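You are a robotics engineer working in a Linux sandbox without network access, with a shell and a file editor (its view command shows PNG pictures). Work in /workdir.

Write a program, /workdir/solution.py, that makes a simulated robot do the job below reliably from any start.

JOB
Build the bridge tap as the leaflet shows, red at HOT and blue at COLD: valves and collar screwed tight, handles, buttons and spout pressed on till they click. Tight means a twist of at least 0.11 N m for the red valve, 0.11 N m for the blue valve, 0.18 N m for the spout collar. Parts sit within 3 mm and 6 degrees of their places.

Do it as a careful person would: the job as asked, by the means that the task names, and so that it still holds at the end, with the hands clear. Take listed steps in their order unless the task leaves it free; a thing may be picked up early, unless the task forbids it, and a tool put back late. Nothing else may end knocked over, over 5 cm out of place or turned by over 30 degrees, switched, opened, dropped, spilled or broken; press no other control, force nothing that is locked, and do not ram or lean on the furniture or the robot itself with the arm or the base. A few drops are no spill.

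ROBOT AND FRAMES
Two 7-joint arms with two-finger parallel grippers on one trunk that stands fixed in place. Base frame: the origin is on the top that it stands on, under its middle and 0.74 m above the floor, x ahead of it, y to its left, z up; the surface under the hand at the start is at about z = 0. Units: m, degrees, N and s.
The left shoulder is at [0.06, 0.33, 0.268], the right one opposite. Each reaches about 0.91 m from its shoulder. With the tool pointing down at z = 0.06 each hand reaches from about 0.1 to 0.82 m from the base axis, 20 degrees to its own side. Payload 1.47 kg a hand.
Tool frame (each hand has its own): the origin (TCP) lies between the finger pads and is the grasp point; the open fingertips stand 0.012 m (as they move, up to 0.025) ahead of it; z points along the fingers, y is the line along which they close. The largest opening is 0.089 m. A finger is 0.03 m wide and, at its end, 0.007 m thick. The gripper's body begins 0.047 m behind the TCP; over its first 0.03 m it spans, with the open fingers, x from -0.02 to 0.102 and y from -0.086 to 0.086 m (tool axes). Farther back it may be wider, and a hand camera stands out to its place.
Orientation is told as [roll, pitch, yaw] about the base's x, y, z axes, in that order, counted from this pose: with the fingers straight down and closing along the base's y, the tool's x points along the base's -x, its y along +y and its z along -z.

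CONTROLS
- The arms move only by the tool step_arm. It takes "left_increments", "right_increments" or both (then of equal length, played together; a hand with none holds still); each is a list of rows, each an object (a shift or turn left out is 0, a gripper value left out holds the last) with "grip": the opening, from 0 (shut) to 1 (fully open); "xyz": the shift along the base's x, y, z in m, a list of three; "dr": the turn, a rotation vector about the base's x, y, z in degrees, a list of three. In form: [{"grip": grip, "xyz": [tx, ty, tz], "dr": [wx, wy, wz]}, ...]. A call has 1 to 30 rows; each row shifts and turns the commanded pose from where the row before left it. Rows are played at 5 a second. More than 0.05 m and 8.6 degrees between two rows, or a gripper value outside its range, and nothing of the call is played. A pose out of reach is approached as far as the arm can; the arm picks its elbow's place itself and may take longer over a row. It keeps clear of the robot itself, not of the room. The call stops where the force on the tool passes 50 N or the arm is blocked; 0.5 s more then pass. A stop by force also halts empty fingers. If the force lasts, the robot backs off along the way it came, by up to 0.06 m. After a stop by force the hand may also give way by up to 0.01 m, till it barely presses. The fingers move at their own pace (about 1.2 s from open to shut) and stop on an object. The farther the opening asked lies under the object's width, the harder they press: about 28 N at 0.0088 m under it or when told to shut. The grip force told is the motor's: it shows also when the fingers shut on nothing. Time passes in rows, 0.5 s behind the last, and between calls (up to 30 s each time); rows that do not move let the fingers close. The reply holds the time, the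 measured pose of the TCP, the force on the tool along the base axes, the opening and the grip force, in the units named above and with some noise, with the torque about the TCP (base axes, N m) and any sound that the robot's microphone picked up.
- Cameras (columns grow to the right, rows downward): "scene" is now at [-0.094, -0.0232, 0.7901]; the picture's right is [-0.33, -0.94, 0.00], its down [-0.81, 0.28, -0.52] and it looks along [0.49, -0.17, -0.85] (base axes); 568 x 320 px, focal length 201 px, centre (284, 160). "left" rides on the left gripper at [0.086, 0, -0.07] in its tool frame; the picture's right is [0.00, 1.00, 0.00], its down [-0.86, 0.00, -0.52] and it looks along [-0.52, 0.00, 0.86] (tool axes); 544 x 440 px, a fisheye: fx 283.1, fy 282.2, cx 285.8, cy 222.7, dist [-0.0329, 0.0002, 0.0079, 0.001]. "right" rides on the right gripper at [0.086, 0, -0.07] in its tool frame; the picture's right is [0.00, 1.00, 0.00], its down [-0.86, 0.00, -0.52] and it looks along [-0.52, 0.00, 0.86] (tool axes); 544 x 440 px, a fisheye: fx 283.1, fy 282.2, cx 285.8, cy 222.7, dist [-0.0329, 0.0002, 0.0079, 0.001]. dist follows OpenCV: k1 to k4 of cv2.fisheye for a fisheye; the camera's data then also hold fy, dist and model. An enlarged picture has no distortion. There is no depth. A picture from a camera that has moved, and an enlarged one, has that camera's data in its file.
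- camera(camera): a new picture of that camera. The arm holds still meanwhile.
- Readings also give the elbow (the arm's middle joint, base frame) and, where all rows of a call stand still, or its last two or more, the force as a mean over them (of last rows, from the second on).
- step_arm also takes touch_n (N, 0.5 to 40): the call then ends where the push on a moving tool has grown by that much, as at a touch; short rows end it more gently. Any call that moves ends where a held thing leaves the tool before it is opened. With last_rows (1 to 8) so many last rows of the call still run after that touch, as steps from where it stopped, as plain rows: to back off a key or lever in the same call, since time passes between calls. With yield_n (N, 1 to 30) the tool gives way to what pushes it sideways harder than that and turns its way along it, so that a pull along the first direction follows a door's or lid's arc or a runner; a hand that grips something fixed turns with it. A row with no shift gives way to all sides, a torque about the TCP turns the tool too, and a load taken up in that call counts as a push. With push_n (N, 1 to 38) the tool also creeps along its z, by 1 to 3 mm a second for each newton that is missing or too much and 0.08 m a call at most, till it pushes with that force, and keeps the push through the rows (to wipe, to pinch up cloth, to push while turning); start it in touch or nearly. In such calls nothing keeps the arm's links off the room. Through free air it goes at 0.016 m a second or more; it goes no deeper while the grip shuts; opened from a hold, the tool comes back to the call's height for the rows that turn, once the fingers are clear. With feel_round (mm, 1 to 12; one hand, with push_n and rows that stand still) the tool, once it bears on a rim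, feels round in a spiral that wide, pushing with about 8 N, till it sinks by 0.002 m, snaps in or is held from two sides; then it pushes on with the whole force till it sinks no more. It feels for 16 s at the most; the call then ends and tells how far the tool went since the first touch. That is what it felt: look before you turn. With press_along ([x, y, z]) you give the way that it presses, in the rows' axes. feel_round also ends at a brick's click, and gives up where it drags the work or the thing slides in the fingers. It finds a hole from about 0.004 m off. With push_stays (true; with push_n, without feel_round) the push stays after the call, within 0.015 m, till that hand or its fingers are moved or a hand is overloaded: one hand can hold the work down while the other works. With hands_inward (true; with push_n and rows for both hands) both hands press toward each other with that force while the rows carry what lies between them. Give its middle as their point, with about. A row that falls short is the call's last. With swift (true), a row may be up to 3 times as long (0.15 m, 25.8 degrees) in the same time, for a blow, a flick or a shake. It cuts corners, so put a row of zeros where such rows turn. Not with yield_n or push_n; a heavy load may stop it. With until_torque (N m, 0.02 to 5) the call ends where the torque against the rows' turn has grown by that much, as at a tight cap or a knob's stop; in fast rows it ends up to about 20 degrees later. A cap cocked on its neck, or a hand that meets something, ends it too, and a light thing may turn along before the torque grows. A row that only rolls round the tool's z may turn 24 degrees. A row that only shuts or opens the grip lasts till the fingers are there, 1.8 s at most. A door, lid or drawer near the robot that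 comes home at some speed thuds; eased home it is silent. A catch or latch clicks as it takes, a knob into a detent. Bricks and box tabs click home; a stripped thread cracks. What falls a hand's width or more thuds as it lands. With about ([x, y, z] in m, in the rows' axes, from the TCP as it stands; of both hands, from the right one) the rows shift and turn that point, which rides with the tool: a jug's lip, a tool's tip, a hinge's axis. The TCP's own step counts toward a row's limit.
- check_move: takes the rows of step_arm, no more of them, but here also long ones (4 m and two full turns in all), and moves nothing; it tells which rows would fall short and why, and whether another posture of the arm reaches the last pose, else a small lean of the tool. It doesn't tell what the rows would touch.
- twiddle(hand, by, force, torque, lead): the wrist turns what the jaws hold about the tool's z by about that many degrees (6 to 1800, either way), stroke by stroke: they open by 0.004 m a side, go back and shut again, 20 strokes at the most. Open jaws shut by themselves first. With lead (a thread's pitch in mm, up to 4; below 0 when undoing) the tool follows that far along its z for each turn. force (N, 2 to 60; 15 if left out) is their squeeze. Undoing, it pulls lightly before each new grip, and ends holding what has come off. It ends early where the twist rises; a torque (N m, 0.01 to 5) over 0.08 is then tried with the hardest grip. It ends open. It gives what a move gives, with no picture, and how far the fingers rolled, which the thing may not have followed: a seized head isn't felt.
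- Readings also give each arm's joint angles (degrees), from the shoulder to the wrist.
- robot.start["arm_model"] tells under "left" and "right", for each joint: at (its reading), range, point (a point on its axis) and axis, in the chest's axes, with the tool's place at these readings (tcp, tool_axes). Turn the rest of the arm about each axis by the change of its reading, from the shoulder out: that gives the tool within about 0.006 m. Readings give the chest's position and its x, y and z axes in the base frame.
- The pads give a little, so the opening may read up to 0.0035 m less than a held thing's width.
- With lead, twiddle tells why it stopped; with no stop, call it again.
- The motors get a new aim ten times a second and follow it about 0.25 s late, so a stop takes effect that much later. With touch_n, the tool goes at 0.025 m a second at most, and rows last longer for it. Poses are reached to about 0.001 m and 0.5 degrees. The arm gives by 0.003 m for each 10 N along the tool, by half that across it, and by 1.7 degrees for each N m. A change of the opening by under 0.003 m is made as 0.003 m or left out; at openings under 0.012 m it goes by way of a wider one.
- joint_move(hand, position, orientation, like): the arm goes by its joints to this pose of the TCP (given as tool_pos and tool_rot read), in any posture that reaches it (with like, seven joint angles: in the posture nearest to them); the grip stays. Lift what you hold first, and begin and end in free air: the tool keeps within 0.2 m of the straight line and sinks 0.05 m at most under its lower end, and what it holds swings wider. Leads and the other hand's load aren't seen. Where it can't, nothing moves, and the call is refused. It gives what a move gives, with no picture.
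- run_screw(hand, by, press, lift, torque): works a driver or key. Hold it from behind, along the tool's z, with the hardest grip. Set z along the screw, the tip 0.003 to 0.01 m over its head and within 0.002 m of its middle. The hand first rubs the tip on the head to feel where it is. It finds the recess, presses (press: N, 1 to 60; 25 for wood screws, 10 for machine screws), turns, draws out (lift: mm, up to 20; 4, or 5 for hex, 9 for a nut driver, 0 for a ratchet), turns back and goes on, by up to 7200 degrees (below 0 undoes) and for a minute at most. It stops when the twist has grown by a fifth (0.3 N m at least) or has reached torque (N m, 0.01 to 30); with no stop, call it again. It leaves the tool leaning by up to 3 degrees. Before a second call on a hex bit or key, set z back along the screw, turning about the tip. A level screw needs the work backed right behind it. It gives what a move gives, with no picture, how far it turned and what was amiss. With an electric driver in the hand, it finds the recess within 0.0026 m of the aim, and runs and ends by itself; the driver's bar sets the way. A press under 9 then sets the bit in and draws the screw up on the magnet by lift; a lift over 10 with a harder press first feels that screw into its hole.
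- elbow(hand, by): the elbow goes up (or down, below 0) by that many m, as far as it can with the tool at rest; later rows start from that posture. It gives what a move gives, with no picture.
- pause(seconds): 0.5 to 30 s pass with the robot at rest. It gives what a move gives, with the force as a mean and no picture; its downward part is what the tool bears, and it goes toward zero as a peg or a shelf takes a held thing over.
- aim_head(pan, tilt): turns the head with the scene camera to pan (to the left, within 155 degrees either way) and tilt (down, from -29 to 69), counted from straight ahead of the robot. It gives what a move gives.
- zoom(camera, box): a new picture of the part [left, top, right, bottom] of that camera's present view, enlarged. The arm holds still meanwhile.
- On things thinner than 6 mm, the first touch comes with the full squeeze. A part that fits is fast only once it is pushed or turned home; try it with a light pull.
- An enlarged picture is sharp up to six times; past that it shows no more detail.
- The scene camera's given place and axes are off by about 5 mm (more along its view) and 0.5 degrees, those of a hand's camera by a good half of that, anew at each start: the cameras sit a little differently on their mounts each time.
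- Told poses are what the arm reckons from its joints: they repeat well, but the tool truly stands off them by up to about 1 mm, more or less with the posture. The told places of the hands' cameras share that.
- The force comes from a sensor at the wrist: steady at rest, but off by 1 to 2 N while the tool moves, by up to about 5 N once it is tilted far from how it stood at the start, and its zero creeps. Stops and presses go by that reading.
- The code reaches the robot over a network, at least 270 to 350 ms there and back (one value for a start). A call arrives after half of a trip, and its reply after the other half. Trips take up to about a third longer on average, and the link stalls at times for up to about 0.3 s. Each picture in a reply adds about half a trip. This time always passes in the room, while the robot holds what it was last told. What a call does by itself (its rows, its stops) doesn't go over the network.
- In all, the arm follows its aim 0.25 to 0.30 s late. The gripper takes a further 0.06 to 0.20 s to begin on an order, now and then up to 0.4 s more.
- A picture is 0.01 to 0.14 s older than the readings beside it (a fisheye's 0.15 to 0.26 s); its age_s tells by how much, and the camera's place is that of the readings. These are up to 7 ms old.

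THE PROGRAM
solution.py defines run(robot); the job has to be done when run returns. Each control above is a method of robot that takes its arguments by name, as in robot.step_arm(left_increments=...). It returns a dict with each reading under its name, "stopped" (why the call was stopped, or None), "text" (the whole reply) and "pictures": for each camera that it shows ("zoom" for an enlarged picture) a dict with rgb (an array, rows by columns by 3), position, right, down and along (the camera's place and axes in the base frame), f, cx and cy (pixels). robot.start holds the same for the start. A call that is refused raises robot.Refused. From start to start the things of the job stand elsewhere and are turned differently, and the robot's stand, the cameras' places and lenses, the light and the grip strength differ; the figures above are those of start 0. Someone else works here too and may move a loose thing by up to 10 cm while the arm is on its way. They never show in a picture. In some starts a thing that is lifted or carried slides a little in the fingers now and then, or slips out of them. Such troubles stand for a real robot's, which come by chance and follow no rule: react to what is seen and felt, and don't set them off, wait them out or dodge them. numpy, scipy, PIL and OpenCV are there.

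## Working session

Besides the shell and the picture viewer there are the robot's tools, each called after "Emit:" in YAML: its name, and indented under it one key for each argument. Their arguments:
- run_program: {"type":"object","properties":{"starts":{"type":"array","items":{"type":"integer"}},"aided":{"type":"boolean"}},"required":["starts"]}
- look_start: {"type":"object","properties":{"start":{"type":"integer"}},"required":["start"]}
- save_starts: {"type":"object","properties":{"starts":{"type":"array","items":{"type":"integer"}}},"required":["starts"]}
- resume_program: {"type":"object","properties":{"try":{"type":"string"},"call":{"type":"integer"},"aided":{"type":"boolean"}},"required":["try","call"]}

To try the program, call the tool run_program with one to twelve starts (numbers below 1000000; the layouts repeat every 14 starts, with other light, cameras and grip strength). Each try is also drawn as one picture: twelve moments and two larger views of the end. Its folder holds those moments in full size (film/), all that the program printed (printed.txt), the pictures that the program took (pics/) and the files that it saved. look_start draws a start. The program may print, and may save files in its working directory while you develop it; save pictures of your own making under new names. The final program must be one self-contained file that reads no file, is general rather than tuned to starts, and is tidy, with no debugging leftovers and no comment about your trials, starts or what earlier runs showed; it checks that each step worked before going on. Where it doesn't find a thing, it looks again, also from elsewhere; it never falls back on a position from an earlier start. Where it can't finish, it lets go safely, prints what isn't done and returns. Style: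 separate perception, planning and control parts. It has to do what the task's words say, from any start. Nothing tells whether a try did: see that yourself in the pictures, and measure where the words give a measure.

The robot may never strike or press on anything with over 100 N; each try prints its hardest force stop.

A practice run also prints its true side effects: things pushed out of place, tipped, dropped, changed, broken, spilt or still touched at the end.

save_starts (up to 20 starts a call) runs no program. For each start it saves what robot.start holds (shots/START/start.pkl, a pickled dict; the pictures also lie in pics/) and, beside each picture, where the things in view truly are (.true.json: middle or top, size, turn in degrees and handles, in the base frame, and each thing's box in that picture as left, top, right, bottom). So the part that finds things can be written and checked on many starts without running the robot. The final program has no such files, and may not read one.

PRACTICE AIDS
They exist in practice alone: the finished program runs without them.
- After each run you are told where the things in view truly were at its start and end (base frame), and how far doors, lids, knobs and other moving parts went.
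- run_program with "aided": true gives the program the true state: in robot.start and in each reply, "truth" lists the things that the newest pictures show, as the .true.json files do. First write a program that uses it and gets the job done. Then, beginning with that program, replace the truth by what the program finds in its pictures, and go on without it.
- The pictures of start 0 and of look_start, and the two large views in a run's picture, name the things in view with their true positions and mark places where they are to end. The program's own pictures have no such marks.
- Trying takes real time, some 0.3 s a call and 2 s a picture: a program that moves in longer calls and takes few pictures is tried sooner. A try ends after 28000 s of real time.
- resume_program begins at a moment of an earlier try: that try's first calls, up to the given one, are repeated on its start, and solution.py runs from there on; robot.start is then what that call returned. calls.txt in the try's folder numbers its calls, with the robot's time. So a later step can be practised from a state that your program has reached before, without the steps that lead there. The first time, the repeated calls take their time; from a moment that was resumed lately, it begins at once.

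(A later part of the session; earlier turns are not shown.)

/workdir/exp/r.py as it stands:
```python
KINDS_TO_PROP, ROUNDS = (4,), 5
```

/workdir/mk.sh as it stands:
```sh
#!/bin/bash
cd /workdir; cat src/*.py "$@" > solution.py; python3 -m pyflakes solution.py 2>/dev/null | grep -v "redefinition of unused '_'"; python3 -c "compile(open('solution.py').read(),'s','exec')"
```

```bash
cd /workdir && cat src/b_parts.py && cat exp/inject4.py && cat inj.sh lg.sh
```

```text
def fingertip(gap):
    """How far the fingertips stand ahead of the TCP at an opening."""
    return float(np.sqrt(0.055 ** 2 - (gap / 2 - 0.009) ** 2) - 0.0302)


@functools.lru_cache(maxsize=64)
def fingers_shape(gap):
    """The ends of both fingers at an opening, in the tool frame."""
    half, tip, flat = gap / 2 / MM, fingertip(gap) / MM, turned((1, 0, 0), 90)
    layers = ((rectangle(-14.73, 14.73, tip - 38.5, tip - 1.15, 2.8), 0, 2),
              (rectangle(-16.1, 16.1, tip - 40, tip, 3.9), 2, 6.9),
              (rectangle(-8, 8, tip - 38, tip - 11.5), 6.9, 13.9))
    return Shape([Prism(face, side * (half + inner), side * (half + outer), flat, "dark")
                  for side in (-1, 1) for face, inner, outer in layers], 0.001)


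def valve_shape(colour):
    return Shape([Lathe([(7.6, 0), (8.9, 1.4), (8.9, 20)], colour=colour),
                  Lathe([(13.88, 20), (13.88, 30.3)], sides=6, colour="brass"),
                  Lathe([(9.4, 30.3), (9.4, 42)], colour=colour),
                  Lathe([(4, 42), (4, 65), (3, 66)], sides=24, colour="brass")])


def handle_shape():
    ball = [(5.65 * np.cos(a), 24.2 + 5.65 * np.sin(a)) for a in np.radians([-35, -10, 10, 30, 50, 70, 89])]
    arms = [Lathe([(3.6, 9), (3.6, 20)] + ball, sides=24,
                  place=turned(UP, 90 * k) @ pose((0, 0, 0.012), spin((0, 1, 0), 90))) for k in range(4)]
    sockets = [(6.3, 0), (4.5, 1.8), (4.5, 11), (0, 11), (0, 16), (6.3, 16), (6.3, 20.75), (7.6, 22)]
    return Shape([Lathe([(10, 0), (10, 22)], sockets)] + arms)


def button_shape(colour):
    return Shape([Lathe([(4.7, 0), (5.7, 1.3), (5.7, 5.6)], colour="brass"),
                  Lathe([(9.2, 5.6), (9.2, 13.6), (7.95, 15.5)], colour=colour)])


def shroud_shape():
    return Shape([Lathe([(19.6, 0), (19.6, 3), (18.5, 5.5), (18.5, 20.8), (16.9, 26), (14, 29.5), (9, 31)],
                        [(14.6, 0), (14.6, 19), (13, 22.5), (4.7, 27.5), (4.7, 31)])])


def bush_shape():
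    return Shape([Lathe([(12.6, 0), (12.6, 15.5), (14.7, 15.5), (14.7, 25)], [(9.3, 0), (9.3, 23.8), (10.5, 25)],
                        colour="white")])


def collar_shape():
    bore = [(16.5, 0), (16.5, 19.5), (9.55, 19.5), (9.55, 23.6), (11.2, 25.3)]
    return Shape([Lathe([(20.9, 0), (20.9, 25.3)], bore)])


def tube(points, radius):
    """A bent pipe along points given in mm."""
    points = np.array(points, float)
    return [Lathe([(radius, 0), (radius, np.linalg.norm(b - a))], sides=24, smooth=True,
                  place=pose(a * MM, axes_from(b - a, (0, 1, 0)))) for a, b in zip(points, points[1:])]


def spout_shape():
    bow = [(50 - 50 * np.cos(a), 0, 105.5 + 50 * np.sin(a)) for a in np.radians(np.arange(0, 181, 15))]
    return Shape([Lathe([(6.8, 0), (8.7, 2.6), (8.7, 30)], colour="brass"), Lathe([(13.4, 30), (13.4, 34), (11, 46)])]
                 + tube([(0, 0, 46)] + bow + [(100, 0, 92.5)], 10.95)
                 + [Lathe([(11.8, 78.5), (11.8, 92.5)], place=pose((0.1, 0, 0)))], 0.002)


def tap_shape():
    pieces = [Prism(rectangle(-50, 50, -145, 145), 0, 29.5),
              Lathe([(10.5, 76), (19, 84), (19, 117.4)], [(0, 76), (0, 100), (13, 100), (13, 117.4)]),
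              Lathe([(16, 117.4), (16, 129.6)], [(13, 117.4), (13, 128.7), (14.4, 129.6)], colour="brass")]
    for side in (-1, 1):
        foot = pose((0, side * 0.09, 0))
        pieces += [Lathe([(26, 29.5), (26, 31.5), (12.8, 40.5), (12.8, 76)], place=foot),
                   Lathe([(12.8, 76), (20, 84), (20, 115)],
                         [(0, 76), (0, 92), (9.55, 92), (9.55, 113.25), (11.15, 115)], place=foot),
                   Prism(rectangle(-48, -30, -21, 21), 29.4, 29.6, foot, "paper"),
                   Lathe([(10, 18), (10, 72)], sides=24, place=pose((0, 0, 0.094), spin((1, 0, 0), 90 * side)))]
    return Shape(pieces, 0.002)


def leaflet_shape():
    front = pose((-0.0965, 0, 0), spin((0, 1, 0), 29.7))
    return Shape([Prism(rectangle(0, 2, -210, 210), 0, 304, front, "paper"),
                  Prism(rectangle(-95, 97, -210, 210), 0, 2, colour="paper")], 0.005)


def mast_shape():
    """The robot's own camera mast, in the base frame."""
    lean = pose((-0.005, 0, 0.115), spin((0, 1, 0), -9.8))
    return Shape([Lathe([(54, 0), (54, 70)], colour="dark"), Lathe([(33, 70), (33, 95)], colour="dark"),
                  Prism(rectangle(-118, 71, -33, 33), 93, 119, colour="dark"),
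                  Lathe([(23, 0), (23, 600)], place=lean, colour="dark"),
                  Lathe([(80, 590), (80, 740)], place=lean, colour="dark")], 0.02)


def stretch(*corners):
    """Points 1 mm apart along a line through corners given as (x, z) in mm."""
    corners = np.array([(x, 0, z) for x, z in corners], float)
    return np.vstack([np.linspace(a, b, round(np.linalg.norm(b - a)), endpoint=False)
                      for a, b in zip(corners, corners[1:])] + [corners[-1]]) * MM


@dataclass(frozen=True, eq=False)
class Hold:
    """Where the fingers may take a part.

    The pads close on a line and must cover so many of its points; their opening is then between
    least and width. They close along the y of one of the frames, or square to the part's axis if there are none.
    A firm hold lets the part be pressed home in the fingers. Where a shape is given, the pads keep off
    all of it that stands out beyond their opening.
    """
    least: float
    width: float
    line: np.ndarray
    cover: int
    frames: tuple = ()
    firm: bool = True
    shape: Shape = None

    def fits(self, gap):
        """Whether fingers that have shut to this opening hold the part as they should."""
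        return self.least - 0.004 < gap < self.width + 0.0025


def about_axis(*turns):
    return tuple(spin(UP, turn) for turn in turns)


@dataclass(eq=False)
class Kind:
    """A sort of thing.

    period is the turn about its axis after which it looks the same (0 if it is round), rests are
    the pairs of tilt (about y) and roll (about its axis) in which it is set out, falls those in which
    it may lie after a fall, and leans those in which it may then be propped against something.
    bed is the block that it may stand in; a block's hole is where the foot of such a part is.
    """
    name: str
    shape: Shape
    period: float
    holds: tuple = ()
    rests: tuple = ((0, 0),)
    falls: tuple = ()
    leans: tuple = ((25, 0), (45, 0), (65, 0), (115, 0), (135, 0), (155, 0))
    count: int = 1
    bed: object = None
    hole: tuple = None

    @property
    def height(self):
        return self.shape.cloud[:, 2].max()

    @property
    def standoff(self):
        """How far the hand withdraws from a grasp before it is clear of the thing."""
        return float(np.clip(self.height, 0.05, 0.11))


@dataclass(eq=False)
class Thing:
    """A thing at a pose; trust tells how well it was seen there, and is above 1 if beyond doubt."""
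    kind: Kind
    place: np.ndarray
    trust: float = 0.0

    @property
    def screen(self):
        return self.kind.shape, self.place

    @property
    def middle(self):
        return apply(self.place, self.kind.shape.middle)


@dataclass(eq=False)
class Seat:
    """Where a part goes on the tap: side is 1 at HOT, -1 at COLD and 0 between them.

    The heights are those of the part's foot when it is just clear of its seat, when the fingers take
    it no lower, when it rests loosely and when it is home. A screwed part has a pitch and the twist
    that makes it tight.
    """
    kind: Kind
    side: int
    mouth: float
    carried: float
    rest: float
    home: float
    clicks: bool = False
    pitch: float = 0.0
    tight: float = 0.0

    @property
    def name(self):
        return self.kind.name + ("", " at HOT", " at COLD")[self.side]


MAST = mast_shape()
TAP = Kind("tap", tap_shape(), 180)
LEAFLET = Kind("leaflet", leaflet_shape(), 360)
VALVE_BLOCK = Kind("valve block", Shape([Prism(rectangle(-55, 55, -25, 25), 0, 20)], 0.003), 180,
                   hole=(0.028, 0, 0.008))
SPOUT_BLOCK = Kind("spout block", Shape([Prism(rectangle(-60, 60, -35, 35), 0, 40)], 0.003), 180,
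                   hole=(0.031, 0, 0.01))
BY_HEXAGON = Hold(0.024, 0.0278, stretch((0, 20.5), (0, 29.5)), 6, about_axis(*range(0, 360, 15)))
BY_THREAD = Hold(0.0178, 0.0178, stretch((0, 2), (0, 19)), 6)
BY_ENDS = Hold(0.064, 0.067, np.outer((0, 0.066), UP), 2,
               tuple(spin(UP, 30 + turn) @ spin((1, 0, 0), 90 + skew + flip)
                     for turn in (0, 60, 120) for skew in (0, -7, 7, -14, 14, -21, 21) for flip in (0, 180)))
BY_HEAD = Hold(0.019, 0.019, stretch((0, 8), (0, 14)), 4, firm=False)
BY_FLANGE = Hold(0.03, 0.03, stretch((0, 16), (0, 25)), 6)
BY_SLEEVE = Hold(0.0252, 0.0252, stretch((0, 1), (0, 9)), 6, shape=bush_shape())
BY_BALLS = Hold(0.044, 0.0455, stretch((0, 11), (0, 13)), 3, about_axis(45, 135, 225, 315))
BY_TIPS = Hold(0.0597, 0.0597, stretch((0, 11), (0, 13)), 3, about_axis(0, 90, 180, 270))
BY_PIPE = Hold(0.022, 0.022, stretch((0, 45), (0, 110), (3.8, 129), (14.6, 145.4), (31, 156)), 20,
               about_axis(0, 90, 180, 270), shape=spout_shape())
RED_VALVE, BLUE_VALVE = (Kind(f"{colour} valve", valve_shape(colour), 60, (BY_HEXAGON, BY_ENDS, BY_THREAD),
                              rests=((0, 0), (90, 30)), leans=((30, 30), (47, 30), (64, 30), (116, 30), (135, 30)),
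                              bed=VALVE_BLOCK) for colour in ("red", "blue"))
RED_BUTTON, BLUE_BUTTON = (Kind(f"{colour} index button", button_shape(colour), 0, (BY_HEAD,),
                                falls=((48, 0), (90, 0), (180, 0))) for colour in ("red", "blue"))
SHROUD = Kind("valve shroud", shroud_shape(), 0, (Hold(0.037, 0.0375, stretch((0, 7), (0, 21)), 9),),
              falls=((93, 0), (180, 0)), count=2)
HANDLE = Kind("cross handle", handle_shape(), 90, (BY_BALLS, BY_TIPS), falls=((180, 0),),
              leans=tuple(itertools.product((28, 50, 130, 152), (0, 45))), count=2)
BUSH = Kind("nylon bush", bush_shape(), 0, (BY_FLANGE, BY_SLEEVE), falls=((81, 0), (180, 0)))
COLLAR = Kind("spout collar", collar_shape(), 0, (Hold(0.0412, 0.0418, stretch((0, 1), (0, 25)), 12),),
              falls=((90, 0), (180, 0)))
SPOUT = Kind("swan neck spout", spout_shape(), 360, (BY_PIPE,), falls=((90, 90), (90, -90)), leans=(),
             bed=SPOUT_BLOCK)
BLOCKS = (SPOUT_BLOCK, VALVE_BLOCK)
PARTS = (SPOUT, RED_VALVE, BLUE_VALVE, HANDLE, COLLAR, SHROUD, BUSH, RED_BUTTON, BLUE_BUTTON)
PILLAR_SPACING = 0.09
SUMMIT = np.array([0.05, 0, 0.1555])
LABEL = np.array([-0.039, PILLAR_SPACING, 0.03])

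# The steps of the leaflet, in its order.
SEATS = (Seat(RED_VALVE, 1, 0.115, 0.108, 0.101, 0.095, pitch=0.002, tight=0.11),
         Seat(BLUE_VALVE, -1, 0.115, 0.108, 0.101, 0.095, pitch=0.002, tight=0.11),
         Seat(SHROUD, 1, 0.161, 0.116, 0.115, 0.115),
         Seat(SHROUD, -1, 0.161, 0.116, 0.115, 0.115),
         Seat(HANDLE, 1, 0.161, 0.151, 0.151, 0.1498, clicks=True),
         Seat(HANDLE, -1, 0.161, 0.151, 0.151, 0.1498, clicks=True),
         Seat(RED_BUTTON, 1, 0.172, 0.1685, 0.1682, 0.167, clicks=True),
         Seat(BLUE_BUTTON, -1, 0.172, 0.1685, 0.1682, 0.167, clicks=True),
         Seat(BUSH, 0, 0.1296, 0.119, 0.114, 0.114),
         Seat(COLLAR, 0, 0.139, 0.1245, 0.1245, 0.12, pitch=0.0015, tight=0.18),
         Seat(SPOUT, 0, 0.1453, 0.1165, 0.1165, 0.1155, clicks=True))




# ---- practice harness: props a valve against things, to exercise the recovery ----
ATTEMPTS = 40
_P = dict(n=0, rng=None)
def _props(w, kind, support, tilt):
    ob = Obstacles(blocks_of([support])); rest = Obstacles(blocks_of([t for t in w.things if t is not support]) + MAST.blocks); goals = []
    pts = kind.shape.skin[0]; rng = _P['rng']; roll = rng.choice([45, 45, 30, 0]); sign = 1 if kind is HANDLE else -1
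    for _ in range(14):
        way = rng.choice([180] if support.kind is LEAFLET else [0, 90, 180, 270]); out = support.place[:3, :3] @ level(way)
        side = np.cross(UP, out) * rng.uniform(-1, 1) * {LEAFLET: 0.17, TAP: 0.12 if way % 180 == 0 else 0.03}.get(support.kind, 0.012)
        lean = sign * out * (1 if tilt < 90 else -1) * (1 if kind is HANDLE or abs(tilt - 90) > 45 else -1)
        R = spin(UP, heading(lean) + rng.uniform(-8, 8)) @ spin((0, 1, 0), tilt) @ spin(UP, roll)
        for d in np.arange(0.26, 0, -0.001):
            T = settled(kind.shape, pose(support.place[:3, 3] + out * d + side, R), 0.0005)
            if ob.clearance(np.c_[apply(T, pts), np.zeros(len(pts))]).min() < 0.0015: break
        if rest.clearance(np.c_[apply(T, pts), np.zeros(len(pts))]).min() > 0.02 and min(apart(T[:3, 3], f) for f in list(w.feet) + [np.zeros(3)]) > 0.2:
            goals += [T @ turned(UP, r) for r in range(0, 360, kind.period or 30)]
    return np.array(goals)
@_wrap(Step, 'insert')
def _(old, f, h, tr):
    _P['rng'] = rng = _P['rng'] or np.random.default_rng(int(abs(h.tool[0, 3]) * 1e6)); w = f.world; _D['troubles'] = 0
    if _P['n'] >= ROUNDS: f.porter.unload(h); raise KeyboardInterrupt
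    for _ in range(14):
        options = [('tap', 38), ('tap', 55), ('tap', 140), ('tap', 122), ('leaflet', 50), ('leaflet', 132), ('valve block', 30)] if f.kind is HANDLE else [(n, t) for n in ('tap', 'leaflet') for t in (44, 50, 136)]
        name, tilt = options[rng.integers(len(options))]
        support = next((t for t in w.things if t.kind.name == name), None)
        goals = _props(w, f.kind, support, tilt) if support else []
        try:
            if len(goals): f.porter.put_down(h, goals, tr.gap, (0, 0.002)); break
        except NoWay: pass
    else: f.porter.unload(h); name = 'nothing'
    _P['n'] += 1; t = w.loose.pop(); _log('INJECT', name, tilt, _mm(t.middle)); w.fallen.add(f.kind); f.crew.wonder_about(t.middle); f.handled = False; f.setbacks.clear()
    raise Trouble('injected')
def _mine(t): return 'other' not in _P or t.kind is not _P['kind'] or apart(t.middle, _P['other']) > 0.03
@_wrap(World, 'known')
def _(old, w, kind): return [t for t in old(w, kind) if _mine(t)]
@_wrap(World, 'update')
def _(old, w, view): return [t for t in old(w, view) if _mine(t)]
@_wrap(Porter, 'pick')
def _(old, f, h, thing, tr):
    both = f.world.known(thing.kind)
    if 'other' not in _P and thing.kind.count == 2 and len(both) > 1: _P['kind'], _P['other'] = thing.kind, max(both, key=lambda t: apart(t.middle, thing.middle)).middle
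    return old(f, h, thing, tr)
def _true(kind, near):
    return min((t for t in _D['link'].readings.get('truth', []) if t['name'] == kind.name), key=lambda t: apart(t['centre'], near), default=None)
@_wrap(Crew, 'verify')
def _(old, c, thing):
    got = old(c, thing); t = _true(thing.kind, thing.middle)
    if thing.kind in c.world.fallen:
        _log(' LOCATED', got and 'tilt %.0f' % angle(got.place[:3, 2], UP), 'truth', t and (_mm(np.array(t['centre']) - (got or thing).middle), t.get('tilt')))
        _event('truth', view=None, truth=t)
    return got
@_wrap(Porter, 'recover')
def _(old, f):
    if _D.get('troubles', 0) >= 2 and 'injected' not in str(__import__('sys').exc_info()[1]): _log('TROUBLE GIVE UP'); raise KeyboardInterrupt
    return old(f)
def _run(robot):
    crew = Crew(robot); crew.survey()
    for index in KINDS_TO_PROP:
        _P['n'] = 0; _P.pop('other', None); _D['troubles'] = 0
        try: Step(Porter(crew), SEATS[index]).do()
        except (KeyboardInterrupt, Trouble): _D['troubles'] = 0; Porter(crew).recover()
print = lambda *a, **k: None
#!/bin/bash
for d in runs/$1_start*; do s=$(basename $d); echo "-- $s"; W=135 ./lg.sh $s "INJECT|LOCATED|TROUBLE|NO PLAN|DRAG|NOT |picked|plan |Error" | grep -v "TROUBLE injected" | sed -E 's/ cost.*//; s/plan \[[^]]*\] tilt [0-9]+/plan/; s/ gap / /; s/^ *[0-9.]+ +//; s/ \[do,.*//; s/the cross handle //; s/LOCATED/L/' | tr '\n' ';' | sed 's/INJECT/\nINJ/g'; echo; done
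#!/bin/bash
# lg.sh run_start [pattern to keep] : compact log
grep -E "${2:-=====|TROUBLE|STUCK|lower|plan|NOT |NO CLICK|tight|STRAYED|NOWAY|REFUSED|stopped|END|Error}" /workdir/runs/$1/out.txt | sed "s/  */ /g;s/'//g;s/, /,/g" | cut -c1-${W:-170}
```

```bash
cd /workdir && cat src/d_zfind.py && cat src/d_zworld.py
```

```text
def grown(mask, pixels):
    return cv2.dilate(mask, np.ones((2 * int(pixels + 0.5) + 1,) * 2, np.uint8)) > 0


class Evidence:
    """What a view shows of each colour that neither the table nor the things known so far account for."""

    def __init__(self, view, table, things=()):
        self.view, self.things, self.explained = view, [], view.likeness[..., 0].copy()
        top = Shape([Prism(rectangle(*np.outer(table.half - 0.015, (-1, 1)).ravel() / MM), -1, 0)], 1)
        self.open = ~view.blind & (silhouette(view, top, table.place) > 0)
        self.open[[0, -1]] = self.open[:, [0, -1]] = False
        for shape, place in view.screens:
            self.open &= ~grown(silhouette(view, shape, place), 0.001 * view.scale(place[:3, 3]))
        self.gains = view.likeness - self.explained[..., None]
        self.gains[~self.open] = 0
        for thing in things:
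            self.add(thing)

    def add(self, thing):
        """Accounts for a thing. Others may stand before its wooden parts, or be hidden behind it."""
        view, shape = self.view, thing.kind.shape
        for colour in shape.colours:
            mask = silhouette(view, shape, thing.place, colour=colour)
            at = np.nonzero(grown(mask, (0.0015 + 0.015 * shape.radius) * view.scale(thing.middle)) & self.open)
            likeness = view.likeness[at]
            own = np.sqrt(likeness[:, COLOURS.index(colour)]) if colour == "wood" else 1
            self.explained[at] = np.maximum(self.explained[at], own)
            self.gains[at] = np.maximum(likeness - self.explained[at][:, None], 0)
        self.things.append(thing)

    def reveal(self, kind):
        """Takes the main colour of a kind to be unexplained again, as such a thing may be before those known so far."""
        likeness = self.view.likeness[..., kind.shape.main_colour]
        self.gains[..., kind.shape.main_colour] = (likeness - self.view.likeness[..., 0]) * self.open

    def gain(self, points, colours, shifts=np.zeros(3)):
        """How much better these colours would explain the picture at these points, moved by each of the shifts."""
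        view = self.view
        lens = view.camera[:3, :3] @ np.array([[view.f, 0, 0], [0, view.f, 0], [*(view.centre + 0.5), 1]])
        a, b = np.float32((points - view.eye) @ lens), np.float32(shifts @ lens)[..., None, :]
        depth = np.maximum(a[..., 2] + b[..., 2], 0.005)
        column, row = (np.clip((a[..., k] + b[..., k]) / depth, 0, view.size[k] - 1).astype(np.int32) for k in (0, 1))
        return np.float32(self.gains.ravel()[(row * view.size[0] + column) * len(COLOURS) + colours])

    def near(self, points, kind):
        """Which points appear close to unexplained pixels of a kind's main colour."""
        view, colour = self.view, kind.shape.main_colour
        step = 1 + int(0.0015 * view.f / view.eye[2])
        blur = 1 + int(kind.shape.radius * view.f / view.eye[2] / step)
        news = cv2.blur(np.maximum(np.float32(self.gains[::step, ::step, colour]), 0), (blur, blur))
        pixels = view.project(points)
        return view.shows(pixels) & (view.read(news, np.minimum(pixels / step, np.array(news.shape[::-1]) - 1)) > 0.08)


def floor_under(points, kind, upright, things):
    """The height at which a thing of a kind would rest at each of these points."""
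    floor = np.zeros(len(points))
    for thing in things:
        top = thing.kind.shape.pieces[0]
        if top.colour == "wood" and kind.holds:
            over = top.holds(apply(inverse(thing.place), points * (1, 1, 0) + UP * top.high / 2), 0)
            floor[over] = thing.kind.hole[2] if upright and kind.bed is thing.kind else top.high
    return floor


def settled(shape, T, floor):
    """A pose moved up or down till the shape rests at a height."""
    return raised(T, floor - (shape.cloud @ T[2, :3]).min() - T[2, 3])


def shown(view, shape, T, stride):
    """The surface samples of a shape that face a view, their colours, and the areas that they present to it."""
    points, normals, colours, area = shape.skin
    points, eye = points[::stride], apply(inverse(T), view.eye)
    nearness = np.linalg.norm(eye - shape.middle) / np.linalg.norm(eye - points, axis=1)
    areas = (unit(eye - points) * normals[::stride]).sum(1) * nearness ** 2 * area * stride
    index = np.flatnonzero(areas > 0)
    index = index[~shape.hides(points[index], eye)]
    return points[index], colours[::stride][index], areas[index]


def spacing_of(kind):
    """How closely the table is searched for a kind of thing."""
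    return float(np.clip(kind.shape.radius / 12, 0.004, 0.02))


def sharpened(evidences, thing):
    """A thing slid and turned a little, to where it explains most."""
    shape, T = thing.kind.shape, thing.place
    pivot, swings = pose(shape.middle), (0, -1, 1, -2, 2) if abs(T[2, 2]) < 0.7 or thing.kind.period else (0,)
    steps = np.array(list(itertools.product(range(-2, 3), range(-2, 3), [0], [0], [0], swings)), float)
    steps[:, 5] *= 1.5 / shape.radius
    for size in (0.7, 0.35, 0.18):
        poses, gains = nudged(T @ pivot, steps * size * spacing_of(thing.kind)) @ inverse(pivot), 0
        for evidence in evidences:
            points, colours, areas = shown(evidence.view, shape, T, 1)
            gains = gains + evidence.gain(apply(poses, points), colours) @ areas
        T = poses[gains.argmax()]
    return Thing(thing.kind, T)


def holes_for(kind, things):
    """The places where a thing of a kind can stand in one of these things."""
    holes = [apply(thing.place @ turned(UP, turn), thing.kind.hole)
             for thing in things if thing.kind is kind.bed for turn in (0, 180)]
    return np.reshape(holes, (-1, 3))


def rest_poses(kind, tilt, roll, pitch):
    """The poses, about a pitch apart round the vertical, in which a thing rests so on the table at the origin."""
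    rest = spin((0, 1, 0), tilt) @ spin(UP, roll)
    rest = settled(kind.shape, pose(-rest @ kind.shape.middle * (tilt != 0), rest), 0)
    period = 360 if tilt % 180 else kind.period
    return [turned(UP, yaw) @ rest for yaw in np.linspace(0, period, max(1, round(period / pitch)), endpoint=False)]


def sightings(evidences, kind, rests, table, bases):
    """Rough poses at which a thing of a kind would explain much, each with the area that it would."""
    points, normals, colours, area = kind.shape.skin
    spacing, found = spacing_of(kind), []
    grid = table.cells(spacing)
    for tilt, roll in rests:
        poses = rest_poses(kind, tilt, roll, np.degrees(1.3 * spacing / kind.shape.radius) + 5)
        rest, cells = poses[0], grid + UP * floor_under(grid, kind, False, bases)[:, None]
        if kind.bed and tilt == 0:
            cells = np.vstack([holes_for(kind, bases), cells[:0 if kind is SPOUT else None]])
        middles = cells + UP * apply(rest, kind.shape.middle)[2]
        cells = cells[np.any([evidence.near(middles, kind) for evidence in evidences], axis=0)]
        some = np.flatnonzero(normals @ rest[2, :3] > -0.4)[::9]
        gains, whole = np.zeros((2, len(poses), len(cells)))
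        for evidence in evidences:
            sight = np.float32(unit(evidence.view.eye - cells) * area * 9)
            for k, T in enumerate(poses):
                facing = np.maximum(sight @ np.float32(T[:3, :3] @ normals[some].T), 0)
                gains[k] += (evidence.gain(apply(T, points[some]), colours[some], cells) * facing).sum(1)
                whole[k] = np.maximum(whole[k], facing.sum(1))
        gains[gains < (0.1 if usual(Thing(kind, rest)) else 0.3) * whole] = 0
        for _ in range(8):
            if gains.max(initial=0) > 0:
                k, cell = np.unravel_index(gains.argmax(), gains.shape)
                found.append((gains[k, cell], Thing(kind, shifted(poses[k], cells[cell]))))
                gains[:, np.linalg.norm(cells - cells[cell], axis=1) < min(0.6 * kind.shape.radius, 0.05)] = 0
    return sorted(found, key=lambda sighting: -sighting[0])


def resting(thing, T, floor):
    """The place function for a thing that rests at a height and may slide, turn and rock."""
    kind, axis = thing.kind, T[:3, 2]
    lying = abs(axis[2]) < 0.94
    turns = [UP * np.degrees(0.003 / kind.shape.radius)] if lying or kind.period else []
    if lying and kind is not SPOUT:
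        turns += [unit(np.cross(UP, axis)) * 4] + [axis * 15] * (kind.period > 0)
    elif kind.bed and not lying:
        turns += [(1.5, 0, 0), (0, 1.5, 0)]
    place, count = freed(T, np.eye(3)[:2] * 0.003, turns, kind.shape.middle)
    return (lambda numbers: settled(kind.shape, place(numbers), floor)), count


def refined(views, thing, others, slacks=()):
    """A thing moved from a rough pose to where its edges are in the views, after a search as wide as each slack."""
    shape, T, screens = thing.kind.shape, thing.place, [other.screen for other in others]
    lower_end = apply(T, [UP * thing.kind.height * (T[2, 2] < -0.3)])
    floor = floor_under(lower_end, thing.kind, T[2, 2] > 0.94, others)[0]
    for slack in slacks:
        offsets = np.linspace(-slack, slack, 11)
        steps = np.array(list(itertools.product(offsets, offsets, [0], [0], [0], offsets / shape.radius)))
        T = best_supported([Trace(view, shape, T, screens, most=100) for view in views], nudged(T, steps), slack / 8)
    for reaches in ((0.004, 0.003, 0.002), (0.002, 0.0012, 0.0008)):
        traces = [Trace(view, shape, T, screens, most=150) for view in views]
        T = fit(traces, *resting(thing, T, floor), reaches)[0]
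    return Thing(thing.kind, T)


def propped(thing, others):
    """Whether a thing can stay as it is: the spout stands only in a hole of its block."""
    misses = np.linalg.norm(holes_for(thing.kind, others) - thing.place[:3, 3], axis=1)
    return thing.kind is not SPOUT or thing.place[2, 2] < 0.7 or misses.min(initial=1) < 0.01


@dataclass
class Rating:
    """How a view bears out a thing.

    seen is the share of it in sight, colour and edges tell how well these agree, clear is the share
    of its surroundings that is accounted for, and news the share of it that nothing else explains.
    """
    seen: float = 0.0
    colour: float = 0.0
    edges: float = 0.0
    clear: float = 0.0
    news: float = 0.0
    area: float = 0.0

    @property
    def fair(self):
        return self.seen > 0.4 and self.edges > 0.38 and (self.colour > 0.5 or self.colour > 0.35 and self.edges > 0.55)

    @property
    def good(self):
        return self.fair and self.news > 0.12

    @property
    def sure(self):
        return self.good and self.seen > 0.85 and self.clear > 0.75 and self.edges > 0.45

    @property
    def merit(self):
        return self.news * self.area * self.edges ** 2 * self.clear


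def rate(evidence, thing):
    view, screens = evidence.view, [other.screen for other in evidence.things]
    points, colours, areas = shown(view, *thing.screen, 3)
    index, trace = unhidden(view, apply(thing.place, points), screens), Trace(view, *thing.screen, screens, most=150)
    if len(index) == 0 or len(trace) < 10 or not propped(thing, evidence.things):
        return Rating()
    points, colours, weights = apply(thing.place, points[index]), colours[index], areas[index]
    likeness = view.read(view.likeness, view.project(points))[np.arange(len(index)), colours]
    rim, normals = trace.drawn(thing.place)
    halo = np.vstack([rim + normals * side * 0.003 * trace.scale for side in (-1, 1)])
    mask = silhouette(view, *thing.screen)
    inside = [view.read(mask, halo + off * 0.002 * trace.scale) for off in np.vstack([np.eye(2), -np.eye(2)])]
    halo = halo[~np.any(inside, axis=0) & view.read(evidence.open, halo)]
    return Rating(weights.sum() / areas.sum(), weights @ likeness / weights.sum(),
                  trace.support(thing.place, 0.0006).mean(),
                  np.mean(view.read(evidence.explained, halo) > 0.25) if len(halo) else 1.0,
                  weights @ evidence.gain(points, colours) / weights.sum(), weights.sum())


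def usual(thing):
    """Whether a thing rests as it was set out, and not as it may after a fall."""
    return any(abs(angle(thing.place[:3, 2], UP) - tilt) < 20 for tilt, _ in thing.kind.rests)


def winners(evidence, guesses):
    """Lets rough guesses compete for the unexplained pixels; gives those that hold."""
    queue, won = [(0.8 * gain, thing, None) for gain, thing in guesses], []
    while queue:
        _, thing, rivals = queue.pop(max(range(len(queue)), key=lambda k: queue[k][0]))
        if rivals is None:
            points, colours, areas = shown(evidence.view, *thing.screen, 7)
            if evidence.gain(apply(thing.place, points), colours) @ areas <= 0.1 * areas.sum():
                continue
            roughs = [sharpened([evidence], thing)] + ([thing] if thing.trust > 0 else [])
            thing = max((refined([evidence.view], rough, evidence.things) for rough in roughs),
                        key=lambda option: rate(evidence, option).merit)
        rating = rate(evidence, thing)
        if rating.good and rivals == len(won):
            thing.trust = rating.sure + rating.seen * rating.edges * rating.clear
            evidence.add(thing)
            won.append(thing)
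        elif rating.good:
            queue.append((rating.merit * (1 if usual(thing) else 0.7), thing, len(won)))
    return won


def slid(evidence, thing, slack):
    """A thing slid level, by up to a slack, to where it explains most in a view; and the area that it explains."""
    offsets = np.linspace(-slack, slack, 17)
    shifts = np.array(list(itertools.product(offsets, offsets, [0])))
    points, colours, areas = shown(evidence.view, *thing.screen, 3)
    gains = evidence.gain(apply(thing.place, points), colours, shifts) @ areas
    return Thing(thing.kind, shifted(thing.place, shifts[gains.argmax()])), gains.max()


def snapped(evidence, thing):
    """A thing slid level and turned a little about the vertical, till it lies on the edges in a view."""
    shape, T, screens = thing.kind.shape, thing.place, [other.screen for other in evidence.things]
    slides, twists = range(-7, 8), np.arange(-2, 3) / shape.radius
    steps = np.array(list(itertools.product(slides, slides, [0], [0], [0], twists)))
    trace, pivot = Trace(evidence.view, shape, T, screens, most=100), pose(shape.middle)
    T = best_supported([trace], nudged(T @ pivot, steps * MM) @ inverse(pivot), 0.0007,
                       0.01 * len(trace) * np.linalg.norm(steps[:, :2], axis=1))
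    for reaches in ((0.002, 0.0012), (0.0012, 0.0008, 0.0005)):
        place = freed(T, np.eye(3)[:2] * 0.002, [UP * np.degrees(0.0008 / shape.radius)], shape.middle)
        T = fit([Trace(evidence.view, shape, T, screens)], *place, reaches)[0]
    return Thing(thing.kind, T)


def likely_poses(evidences, guess, rests):
    """The ways in which a thing may rest so near where it is thought to; each as a list of how each view has it."""
    kind, near = guess.kind, guess.middle
    if kind is SPOUT and usual(guess):
        yield [refined([evidence.view], guess, evidence.things, (0.004,)) for evidence in evidences]
< truncated lines 286-347 >
...s)
        readings.append((score, T, hot))
    second, best = sorted(readings, key=lambda reading: reading[0])[-2:]
    return best[1], best[2] * (best[0] > 0.25 + 2 * second[0])


def share_seen(view, thing, others):
    """How much of the side that a thing turns to a view is in sight."""
    points, _, areas = shown(view, *thing.screen, 7)
    index = unhidden(view, apply(thing.place, points), [other.screen for other in others if other is not thing])
    return areas[index].sum() / max(areas.sum(), 1e-9)


def overlap(a, b):
    """Whether two things cannot both be where they are thought to be."""
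    return any(one.kind.shape.holds(apply(inverse(one.place) @ two.place, two.kind.shape.skin[0][::7]), 0).mean() > 0.2
               for one, two in ((a, b), (b, a)) if one.kind is not two.kind.bed)


def in_fingers(view, thing, tool):
    """A part moved to where a view shows it between the fingers, and the share of its edges that agree.

    It has most likely kept its pose, but it may have slid and swung about the pads, and rolled a little.
    The smaller it is, the less its size in the picture tells of how far away it is.
    """
    kind, shape, (x, y, z), guesses = thing.kind, thing.kind.shape, tool[:3, :3].T, []
    pads = pose(apply(tool, (0, 0, fingertip(kind.holds[0].width) - 0.01)))
    sight, rolls = unit(pads[:3, 3] - view.eye), (0, -6, 6, -12, 12) if kind is HANDLE else (0,)
    slides = np.array(list(itertools.product(range(-6, 7), range(-8, 9), range(-1, 2)))) * (0.0015, 0.0015, 0.06)
    motions = nudged(pads, np.c_[slides[:, :2] @ (x, z), np.outer(slides[:, 2], y)]) @ inverse(pads)
    shifts = (np.cross(y, sight) * 0.002, y * 0.0005, sight * min(2.5 * shape.radius ** 2, 0.002))

    def fitted(T):
        turns = [y * 3, x * (2 if kind is HANDLE else 0.7), z * 0.7] + [T[:3, 2] * 10] * (kind.period == 60)
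        for reaches in ((0.002, 0.0012), (0.0012, 0.0008, 0.0005)):
            trace = Trace(view, shape, T)
            T, share = fit([trace], *freed(T, shifts, turns, apply(inverse(T), pads[:3, 3])), reaches)
        step = difference(T @ pose(shape.middle), thing.place @ pose(shape.middle))
        unlikely = (0.003 * min(np.degrees(np.linalg.norm(step[3:])), 25) + 3 * min(np.linalg.norm(step[:3]), 0.012)
                    + 0.3 / shape.radius * min(abs(step[:3] @ sight), 0.003))
        return trace.support(T, 0.0004).mean() + 0.3 * share - unlikely if len(trace) else 0.0, share, T

    for swing, roll in itertools.product(range(-60, 61, 10), rolls):
        T = nudged(pads, np.r_[0, 0, 0, np.radians(swing * y + roll * x)]) @ inverse(pads) @ thing.place
        trace, unlikely = Trace(view, shape, T, most=120), 0.003 * min(np.hypot(swing, roll), 25)
        if len(trace) >= 20:
            support = trace.support(motions @ T, 0.0006).mean(1) - np.linalg.norm(slides * (6, 6, 0.1), axis=1)
            guesses.append((support.max() - unlikely, motions[support.argmax()] @ T))
    starts = [thing.place] + [T for _, T in sorted(guesses, key=lambda guess: -guess[0])[:4]]
    best = max(map(fitted, starts), key=lambda found: found[0])
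    off = (best[2] @ pose(shape.middle))[:3, 3] - thing.middle
    deeper = [fitted(shifted(best[2], sight * depth)) for depth in (-0.0025, 0.0025, -off @ sight)]
    _, share, T = max([best, *deeper], key=lambda found: found[0])
    return Thing(kind, T), share


class World:
    """What is known of the table and of the things on it.

    loose holds the blocks and the parts that lie about, mounted the parts on the tap by their seats,
    unsure a part that may be on its seat, and fallen the kinds that may not be standing as they were set out.
    """

    def __init__(self, feet):
        self.feet, self.votes, self.table = feet, 0, None
        self.tap, self.leaflet, self.hot = None, None, 0
        self.loose, self.mounted, self.unsure, self.fallen = [], {}, [], set()

    @property
    def built(self):
        return [self.tap, *self.mounted.values()] if self.tap else []

    @property
    def fixed(self):
        return self.built + ([self.leaflet] if self.leaflet else [])

    @property
    def things(self):
        return self.fixed + self.loose

    def blocks(self, without=None):
        likely = self.unsure + [thing for thing in self.loose if thing.trust > 0.3 or thing.kind is SPOUT]
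        return self.table.blocks() + blocks_of(thing for thing in self.fixed + likely if thing is not without)

    def needed(self, kind):
        """How many things of a kind are not on the tap yet."""
        return kind.count - sum(seat.kind is kind for seat in self.mounted)

    def known(self, kind):
        """The loose things of a kind, the most trusted first."""
        return sorted((thing for thing in self.loose if thing.kind is kind), key=lambda thing: -thing.trust)

    def missing(self):
        return [kind for kind in BLOCKS + PARTS if len(self.known(kind)) < self.needed(kind)]

    def upset(self, thing):
        """Whether a thing may be resting in a way that one view cannot tell from another."""
        return thing.kind in self.fallen and bool(thing.kind.falls)

    def forget(self, thing):
        self.loose = [other for other in self.loose if other is not thing]

    def seat_pose(self, seat, height):
        """The pose of a part on its seat, turned as on the leaflet, with its foot at a height."""
        return self.tap.place @ pose((0, seat.side * self.hot * PILLAR_SPACING, height), spin(UP, 180))

    def learn_ground(self, view):
        """Tells a view the tone of the table; false if it shows too little of it."""
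        cells = self.table.cells(np.clip(view.eye[2] / 30, 0.005, 0.02))
        cells = cells[view.sees(view.project(cells))]
        cells = cells[::1 + len(cells) // 1000]
        cells = cells[unhidden(view, cells, [thing.screen for thing in self.things])]
        if len(cells) >= 15:
            view.ground = view.commonest_tone(view.project(cells))
        return view.ground is not None

    def learn_table(self, view):
        """Takes in what a wide view shows of how far the table goes."""
        self.votes = self.votes + table_votes(view)
        self.table = find_table(self.votes, self.feet)

    def find_fixtures(self, views):
        """Looks for the tap and the leaflet in several views at once."""
        evidences, found = [Evidence(view, self.table) for view in views], []

        def merit(thing):
            ratings = [rate(evidence, thing) for evidence in evidences]
            return sum(rating.merit for rating in ratings if rating.seen > 0.3 and rating.edges > 0.35)

        for kind, slacks in ((TAP, (0.012,)), (LEAFLET, (0.04, 0.012))):
            guesses = sightings(evidences, kind, kind.rests, self.table, [])[:4]
            things = [refined(views, sharpened(evidences, guess), found, slacks) for _, guess in guesses]
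            best = max(things, key=merit, default=None)
            if best is None or merit(best) <= 0:
                return
            found.append(best)
            for evidence in evidences:
                evidence.add(best)
        self.tap, self.leaflet = found
        self.read_labels(views)

    def read_labels(self, views):
        self.tap.place, self.hot = labelled(views, self.tap)

    def evidence_of(self, view):
        """What a view shows besides the fixed things. A valve that has fallen may be propped against the leaflet."""
        evidence = Evidence(view, self.table, [self.leaflet])
        for kind in self.fallen:
            if kind.bed is VALVE_BLOCK and self.needed(kind):
                evidence.reveal(kind)
        for thing in self.built:
            evidence.add(thing)
        return evidence

    def update(self, view):
        """Takes in what a view shows of the loose things; gives those that it bears out."""
        if not self.learn_ground(view):
            return []
        evidence, kept, guesses = self.evidence_of(view), [], []
        for thing in self.loose:
            seen = share_seen(view, thing, self.things)
            if seen > 0.75:
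                guesses.append(thing)
            elif seen < 0.3 or not 0 < rate(evidence, thing).colour < 0.3:
                kept.append(thing)
        for thing in kept:
            if thing.trust > 1 or thing.kind in BLOCKS:
                evidence.add(thing)
        won = []
        for kinds in (BLOCKS, PARTS):
            found = [(np.inf, thing) for thing in guesses if thing.kind in kinds]
            for kind in (kind for kind in kinds if self.needed(kind)):
                rests = kind.rests + ((kind.falls or kind.leans) if kind in self.fallen else ())
                found += sightings([evidence], kind, rests, self.table, evidence.things)
            won += winners(evidence, found)
        for kind in (kind for kind in PARTS if kind in self.fallen and kind.falls):
            if sum(thing.kind is kind for thing in evidence.things) < kind.count:
                won += strays(evidence, kind, self.table)
        won = [new for new in won if not any(old.trust > new.trust and overlap(old, new) for old in kept)]
        faint = [old for old in guesses if old.trust > 0.6 and rate(evidence, old).news > 0.25]
        kept += [Thing(old.kind, old.place, old.trust - 0.6) for old in faint]
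        self.loose = won + [old for old in kept if not any(overlap(old, new) for new in won)]
        return won

    def reconsider(self, views, thing):
        """Puts in the place of a thing that may have fallen what close views make of it; gives that, or None.

        It takes views from several sides to tell how the thing rests: a single one only tells where.
        """
        self.loose = [other for other in self.loose if other.kind is not thing.kind or not overlap(other, thing)]
        evidences, new = [Evidence(view, self.table, self.things) for view in views if self.learn_ground(view)], None
        if len(views) > 1 and evidences:
            new = examined(evidences, thing)
        elif evidences:
            new = snapped(evidences[0], thing)
            new = Thing(new.kind, new.place, thing.trust) if rate(evidences[0], new).fair else None
        self.loose += [new] if new else []
        return new

    def align(self, view, seat, screens=()):
        """Moves the tap, and what is on it, to where a close view of a seat shows it.

        Gives by how much higher it seems in this view, and the share of its edges that agree.
        """
        frame, screens = self.seat_pose(seat, seat.mouth), [thing.screen for thing in self.things] + list(screens)
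        traces = [Trace(view, *thing.screen, screens, frame, 400 if thing is self.tap else 150) for thing in self.built]
        traces = [trace for trace in traces if len(trace)]
        count, fits = sum(map(len, traces)), []
        if count < 25:
            return 0.0, 0.0
        for height in (-2, 0, 2):
            steps = np.array(list(itertools.product(range(-5, 6), range(-5, 6), [height], [0], [0], [0]))) * MM
            T = best_supported(traces, nudged(frame, steps), 0.0006, 10 * np.linalg.norm(steps, axis=1) * count)
            for reaches in ((0.002, 0.0012, 0.0008), (0.0008, 0.0005), (0.0005, 0.0004)):
                T, share = fit(traces, *freed(T, np.diag((0.004, 0.004, 0.0015)), np.diag((0.2, 0.2, 0.07))), reaches)
            sharp = sum(trace.support(T, 0.0002).sum() for trace in traces) / count
            fits.append((sharp - 10 * np.linalg.norm((T - frame)[:3, 3]), share, T))
        _, share, T = max(fits, key=lambda found: found[0])
        if share <= 0.4:
            return 0.0, share
        pivot, step = pose(frame[:3, 3]), difference(T, frame)
        motion = nudged(pivot, step * (1, 1, 0, 0, 0, 1)) @ inverse(pivot)
        for thing in self.built:
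            thing.place = motion @ thing.place
        return step[2], share

    def on_seat(self, view, seat, rise):
        """The part as a close view shows it on its seat, upright or askew; None if it is not seen there."""
        leans = [np.radians(lean) * level(way) for lean in (9, 18, 27) for way in range(0, 360, 30)]
        thing, support = self.best_on_seat(view, seat, rise, [np.zeros(3)])
        bare = self.bareness(view, seat, rise)
        if max(support, bare) < 0.5:
            askew, better = self.best_on_seat(view, seat, rise, leans)
            if better > max(support + 0.1, 0.42):
                thing, support = askew, better
        return thing if support > np.clip(bare, 0.3, 0.55) else None

    def bareness(self, view, seat, rise):
        """How well a view bears out the edges of the tap that a part on its seat would hide."""
        screens = [(thing.kind.shape, raised(thing.place, rise)) for thing in self.built]
        place, support = self.seat_pose(seat, seat.rest + rise), []
        for screen in screens:
            trace = Trace(view, *screen, screens, place, most=2000)
            trace.keep(seat.kind.shape.hides(trace.points, apply(inverse(place), view.eye)))
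            support += list(trace.support(place, 0.0006)) if len(trace) else []
        return np.mean(support) if len(support) >= 10 else 0.0

    def best_on_seat(self, view, seat, rise, leans):
        """The pose on a seat, near one of these leans, that a view bears out best, and how well it does."""
        shape, period, screens = seat.kind.shape, seat.kind.period, [thing.screen for thing in self.built]
        mouth, best = self.seat_pose(seat, seat.mouth + rise), (0.0, self.seat_pose(seat, seat.rest))
        turns = range(0, period, 15) if period < 360 else range(-45, 46, 15)
        slides = np.arange(-3, 4) * MM
        twists = np.radians(np.arange(-6, 7, 6 if period < 360 else 2) if period else [0])
        depths = np.arange(seat.mouth - seat.home, -0.004, -0.006)
        sways = np.radians(np.linspace(-2, 2, 5) if seat.kind is SPOUT and len(leans) == 1 else [0])
        steps = np.array(list(itertools.product([0], [0], slides, sways, sways, twists)))
        for lean, turn, depth in itertools.product(leans, turns or [0], depths):
            T = nudged(mouth, np.r_[0, 0, 0, lean]) @ pose(-UP * depth, spin(UP, turn))
            trace = Trace(view, shape, T, screens, most=150)
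            if len(trace) >= 10:
                poses = T @ nudged(np.eye(4), steps)
                support = trace.support(poses, 0.0006).mean(1)
                best = max(best, (support.max(), poses[support.argmax()]), key=lambda found: found[0])
        T, slack = best[1], 1 if len(leans) == 1 else 4
        for _ in range(2):
            trace = Trace(view, shape, T, screens)
            place = freed(T, np.diag((0.0003 * slack, 0.0003 * slack, 0.002)),
                          [(slack, 0, 0), (0, slack, 0)] + [UP * 3] * (period > 0))
            T = fit([trace], *place, (0.0015, 0.001, 0.0006))[0]
        return Thing(seat.kind, raised(T, -rise)), float(trace.support(T, 0.0006).mean()) if len(trace) else 0.0
```

```bash
cd /workdir && echo "KINDS_TO_PROP, ROUNDS = (2, 8, 9, 6), 2" > exp/r.py; ./mk.sh exp/debug.py exp/inject4.py exp/r.py; cat exp/inject.py; diff -r src src_ctx14 | head -150
```

```text
# ---- practice harness: lets each part go once, to exercise the recovery ----
_I = dict(mode=None, rng=None, lost=None)
def _drop(h, where):
    _I['mode'] = None; _I['lost'] = h.load.kind; _log('INJECT', where, h.load.kind.name, _mm(h.held.middle))
    h.link.call('step_arm', **{h.side + '_increments': [{'grip': min(1, (h.gap + 0.02) / FULL_GAP)}] + [{}] * 8})
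    raise Trouble('injected')
@_wrap(Step, 'do')
def _(old, f):
    _I['rng'] = _I['rng'] or np.random.default_rng(int(abs(f.crew.hands[0].tool[0, 3]) * 1e6))
    _I['mode'] = _I['rng'].choice(['no', 'low', 'carry'], p=(1, 0, 0) if f.kind.bed is VALVE_BLOCK else (0.0, 0.5, 0.5) if f.kind is SPOUT else (0.15, 0.35, 0.5)); _D['troubles'] = 0
    return old(f)
@_wrap(Hand, 'swing')
def _(old, h, q):
    ok = old(h, q)
    if h.load and _I['mode'] == 'carry' and _I['rng'].random() < 0.6: _drop(h, 'carry')
    return ok
@_wrap(Porter, 'pick')
def _(old, f, h, thing, tr):
    old(f, h, thing, tr)
    if _I['mode'] == 'low':
        for _ in range(10):
            goal = nudged(raised(h.tool, 0.03), np.r_[0, 0, 0, np.radians(_I['rng'].uniform(10, 40)) * level(_I['rng'].uniform(0, 360))])
            if f.crew.space(h, h.gap + 0.02).postures([[h.tool, goal]], h.joints)[1][0] < 9: h.glide(goal); break
        _drop(h, 'low')
@_wrap(Porter, 'free')
def _(old, f, h):
    if h.load and _I['lost']:
        h.link.call('step_arm', **{h.side + '_increments': [{'grip': 0.0}]}); _I['lost'] = None
    return old(f, h)
@_wrap(Crew, 'locate')
def _(old, c, kind, *a, **k):
    got = old(c, kind, *a, **k)
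    if kind in c.world.fallen:
        ts = [t for t in c.link.readings.get('truth', []) if t['name'] == kind.name]
        t = min(ts, key=lambda t: apart(t['centre'], got.middle), default=None)
        _log(' LOCATED', kind.name, _mm(got.middle), 'tilt %.0f' % angle(got.place[:3, 2], UP), 'truth', t and (_mm(np.array(t['centre']) - got.middle), t.get('tilt')))
    return got
diff -r src/a_head.py src_ctx14/a_head.py
273,276d272
<     @property
<     def main_colour(self):
<         return np.bincount(self.skin[2]).argmax()
< 
diff -r src/b_parts.py src_ctx14/b_parts.py
133,135c133,135
<     the pairs of tilt (about y) and roll (about its axis) in which it is set out, falls those in which
<     it may lie after a fall, and leans those in which it may then be propped against something.
<     bed is the block that it may stand in; a block's hole is where the foot of such a part is.
---
>     the pairs of tilt (about y) and roll (about its axis) in which it is set out, and falls those
>     in which it may lie after a fall. bed is the block that it may stand in; a block's hole is
>     where the foot of such a part is.
143d142
<     leans: tuple = ((25, 0), (45, 0), (65, 0), (115, 0), (135, 0), (155, 0))
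217,218c216
<                               rests=((0, 0), (90, 30)), leans=((30, 30), (47, 30), (64, 30), (116, 30), (135, 30)),
<                               bed=VALVE_BLOCK) for colour in ("red", "blue"))
---
>                               rests=((0, 0), (90, 30)), bed=VALVE_BLOCK) for colour in ("red", "blue"))
223,224c221
< HANDLE = Kind("cross handle", handle_shape(), 90, (BY_BALLS, BY_TIPS), falls=((180, 0),),
<               leans=tuple(itertools.product((28, 50, 130, 152), (0, 45))), count=2)
---
> HANDLE = Kind("cross handle", handle_shape(), 90, (BY_BALLS, BY_TIPS), falls=((180, 0),), count=2)
228,229c225
< SPOUT = Kind("swan neck spout", spout_shape(), 360, (BY_PIPE,), falls=((90, 90), (90, -90)), leans=(),
<              bed=SPOUT_BLOCK)
---
> SPOUT = Kind("swan neck spout", spout_shape(), 360, (BY_PIPE,), falls=((90, 90), (90, -90)), bed=SPOUT_BLOCK)
diff -r src/d_zfind.py src_ctx14/d_zfind.py
32,36d31
<     def reveal(self, kind):
<         """Takes the main colour of a kind to be unexplained again, as such a thing may be before those known so far."""
<         likeness = self.view.likeness[..., kind.shape.main_colour]
<         self.gains[..., kind.shape.main_colour] = (likeness - self.view.likeness[..., 0]) * self.open
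< 
48c43
<         view, colour = self.view, kind.shape.main_colour
---
>         view, colour = self.view, np.bincount(kind.shape.skin[2]).argmax()
150c145
<     lying = abs(axis[2]) < 0.94
---
>     lying = abs(axis[2]) < 0.7
163,164c158
<     lower_end = apply(T, [UP * thing.kind.height * (T[2, 2] < -0.3)])
<     floor = floor_under(lower_end, thing.kind, T[2, 2] > 0.94, others)[0]
---
>     floor = floor_under(T[None, :3, 3], thing.kind, T[2, 2] > 0.7, others)[0]
233c227
<     return any(abs(angle(thing.place[:3, 2], UP) - tilt) < 20 for tilt, _ in thing.kind.rests)
---
>     return thing.place[2, 2] > 0.7 or not thing.kind.falls
281,282c275,276
< def likely_poses(evidences, guess, rests):
<     """The ways in which a thing may rest so near where it is thought to; each as a list of how each view has it."""
---
> def likely_poses(evidences, guess):
>     """The ways in which a thing may rest near where it is thought to; each as a list of how each view has it."""
287c281
<     for tilt, roll in rests:
---
>     for tilt, roll in kind.rests + kind.falls:
297,304d290
< def best_pose(evidences, guess, rests):
<     """Of the likely poses the one that the views bear out best: its merit, how each view has it, and their ratings."""
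<     options = [(things, [rate(*pair) for pair in zip(evidences, things)])
<                for things in likely_poses(evidences, guess, rests)]
<     return max(((sum(rating.merit for rating in ratings), things, ratings) for things, ratings in options),
<                key=lambda option: option[0])
< 
< 
307,312c293,295
<     kind = thing.kind
<     merit, things, ratings = best_pose(evidences, thing, kind.rests + kind.falls)
<     if kind.leans and (len(evidences) > 1 or not ratings[0].good):
<         propped_up = best_pose(evidences, thing, kind.leans)
<         if propped_up[0] > 1.2 * merit:
<             _, things, ratings = propped_up
---
>     options = [(things, [rate(*pair) for pair in zip(evidences, things)])
>                for things in likely_poses(evidences, thing)]
>     things, ratings = max(options, key=lambda option: sum(rating.merit for rating in option[1]))
diff -r src/d_zworld.py src_ctx14/d_zworld.py
139,148d138
<     def evidence_of(self, view):
<         """What a view shows besides the fixed things. A valve that has fallen may be propped against the leaflet."""
<         evidence = Evidence(view, self.table, [self.leaflet])
<         for kind in self.fallen:
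<             if kind.bed is VALVE_BLOCK and self.needed(kind):
<                 evidence.reveal(kind)
<         for thing in self.built:
<             evidence.add(thing)
<         return evidence
< 
153c143
<         evidence, kept, guesses = self.evidence_of(view), [], []
---
>         evidence, kept, guesses = Evidence(view, self.table, self.fixed), [], []
167c157
<                 rests = kind.rests + ((kind.falls or kind.leans) if kind in self.fallen else ())
---
>                 rests = kind.rests + (kind.falls if kind in self.fallen else ())
diff -r src/h_control.py src_ctx14/h_control.py
113,120c113,118
<     def creep(self, goal, leeway=0.0):
<         """Moves the tool gently to a pose; nothing should be in its way, unless within a leeway of that pose."""
<         met = self.glide(goal, 0.005, touch_n=7)
<         miss = np.linalg.norm((self.tool - goal)[:3, 3])
<         if miss > (leeway if met else 0.003):
<             raise Trouble(f"the {self.side} hand " + ("met something" if met else "fell short"))
<         if met:
<             self.shift((backed(self.tool, 0.001) - self.target)[:3, 3])
---
>     def creep(self, goal):
>         """Moves the tool gently to a pose, where nothing should be in its way."""
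>         if self.glide(goal, 0.005, touch_n=7):
>             raise Trouble(f"the {self.side} hand met something")
>         if np.linalg.norm((self.tool - goal)[:3, 3]) > 0.003:
>             raise Trouble(f"the {self.side} hand fell short")
diff -r src/j_job.py src_ctx14/j_job.py
69c69
<         hand.creep(tool, 0.003)
---
>         hand.creep(tool)
```

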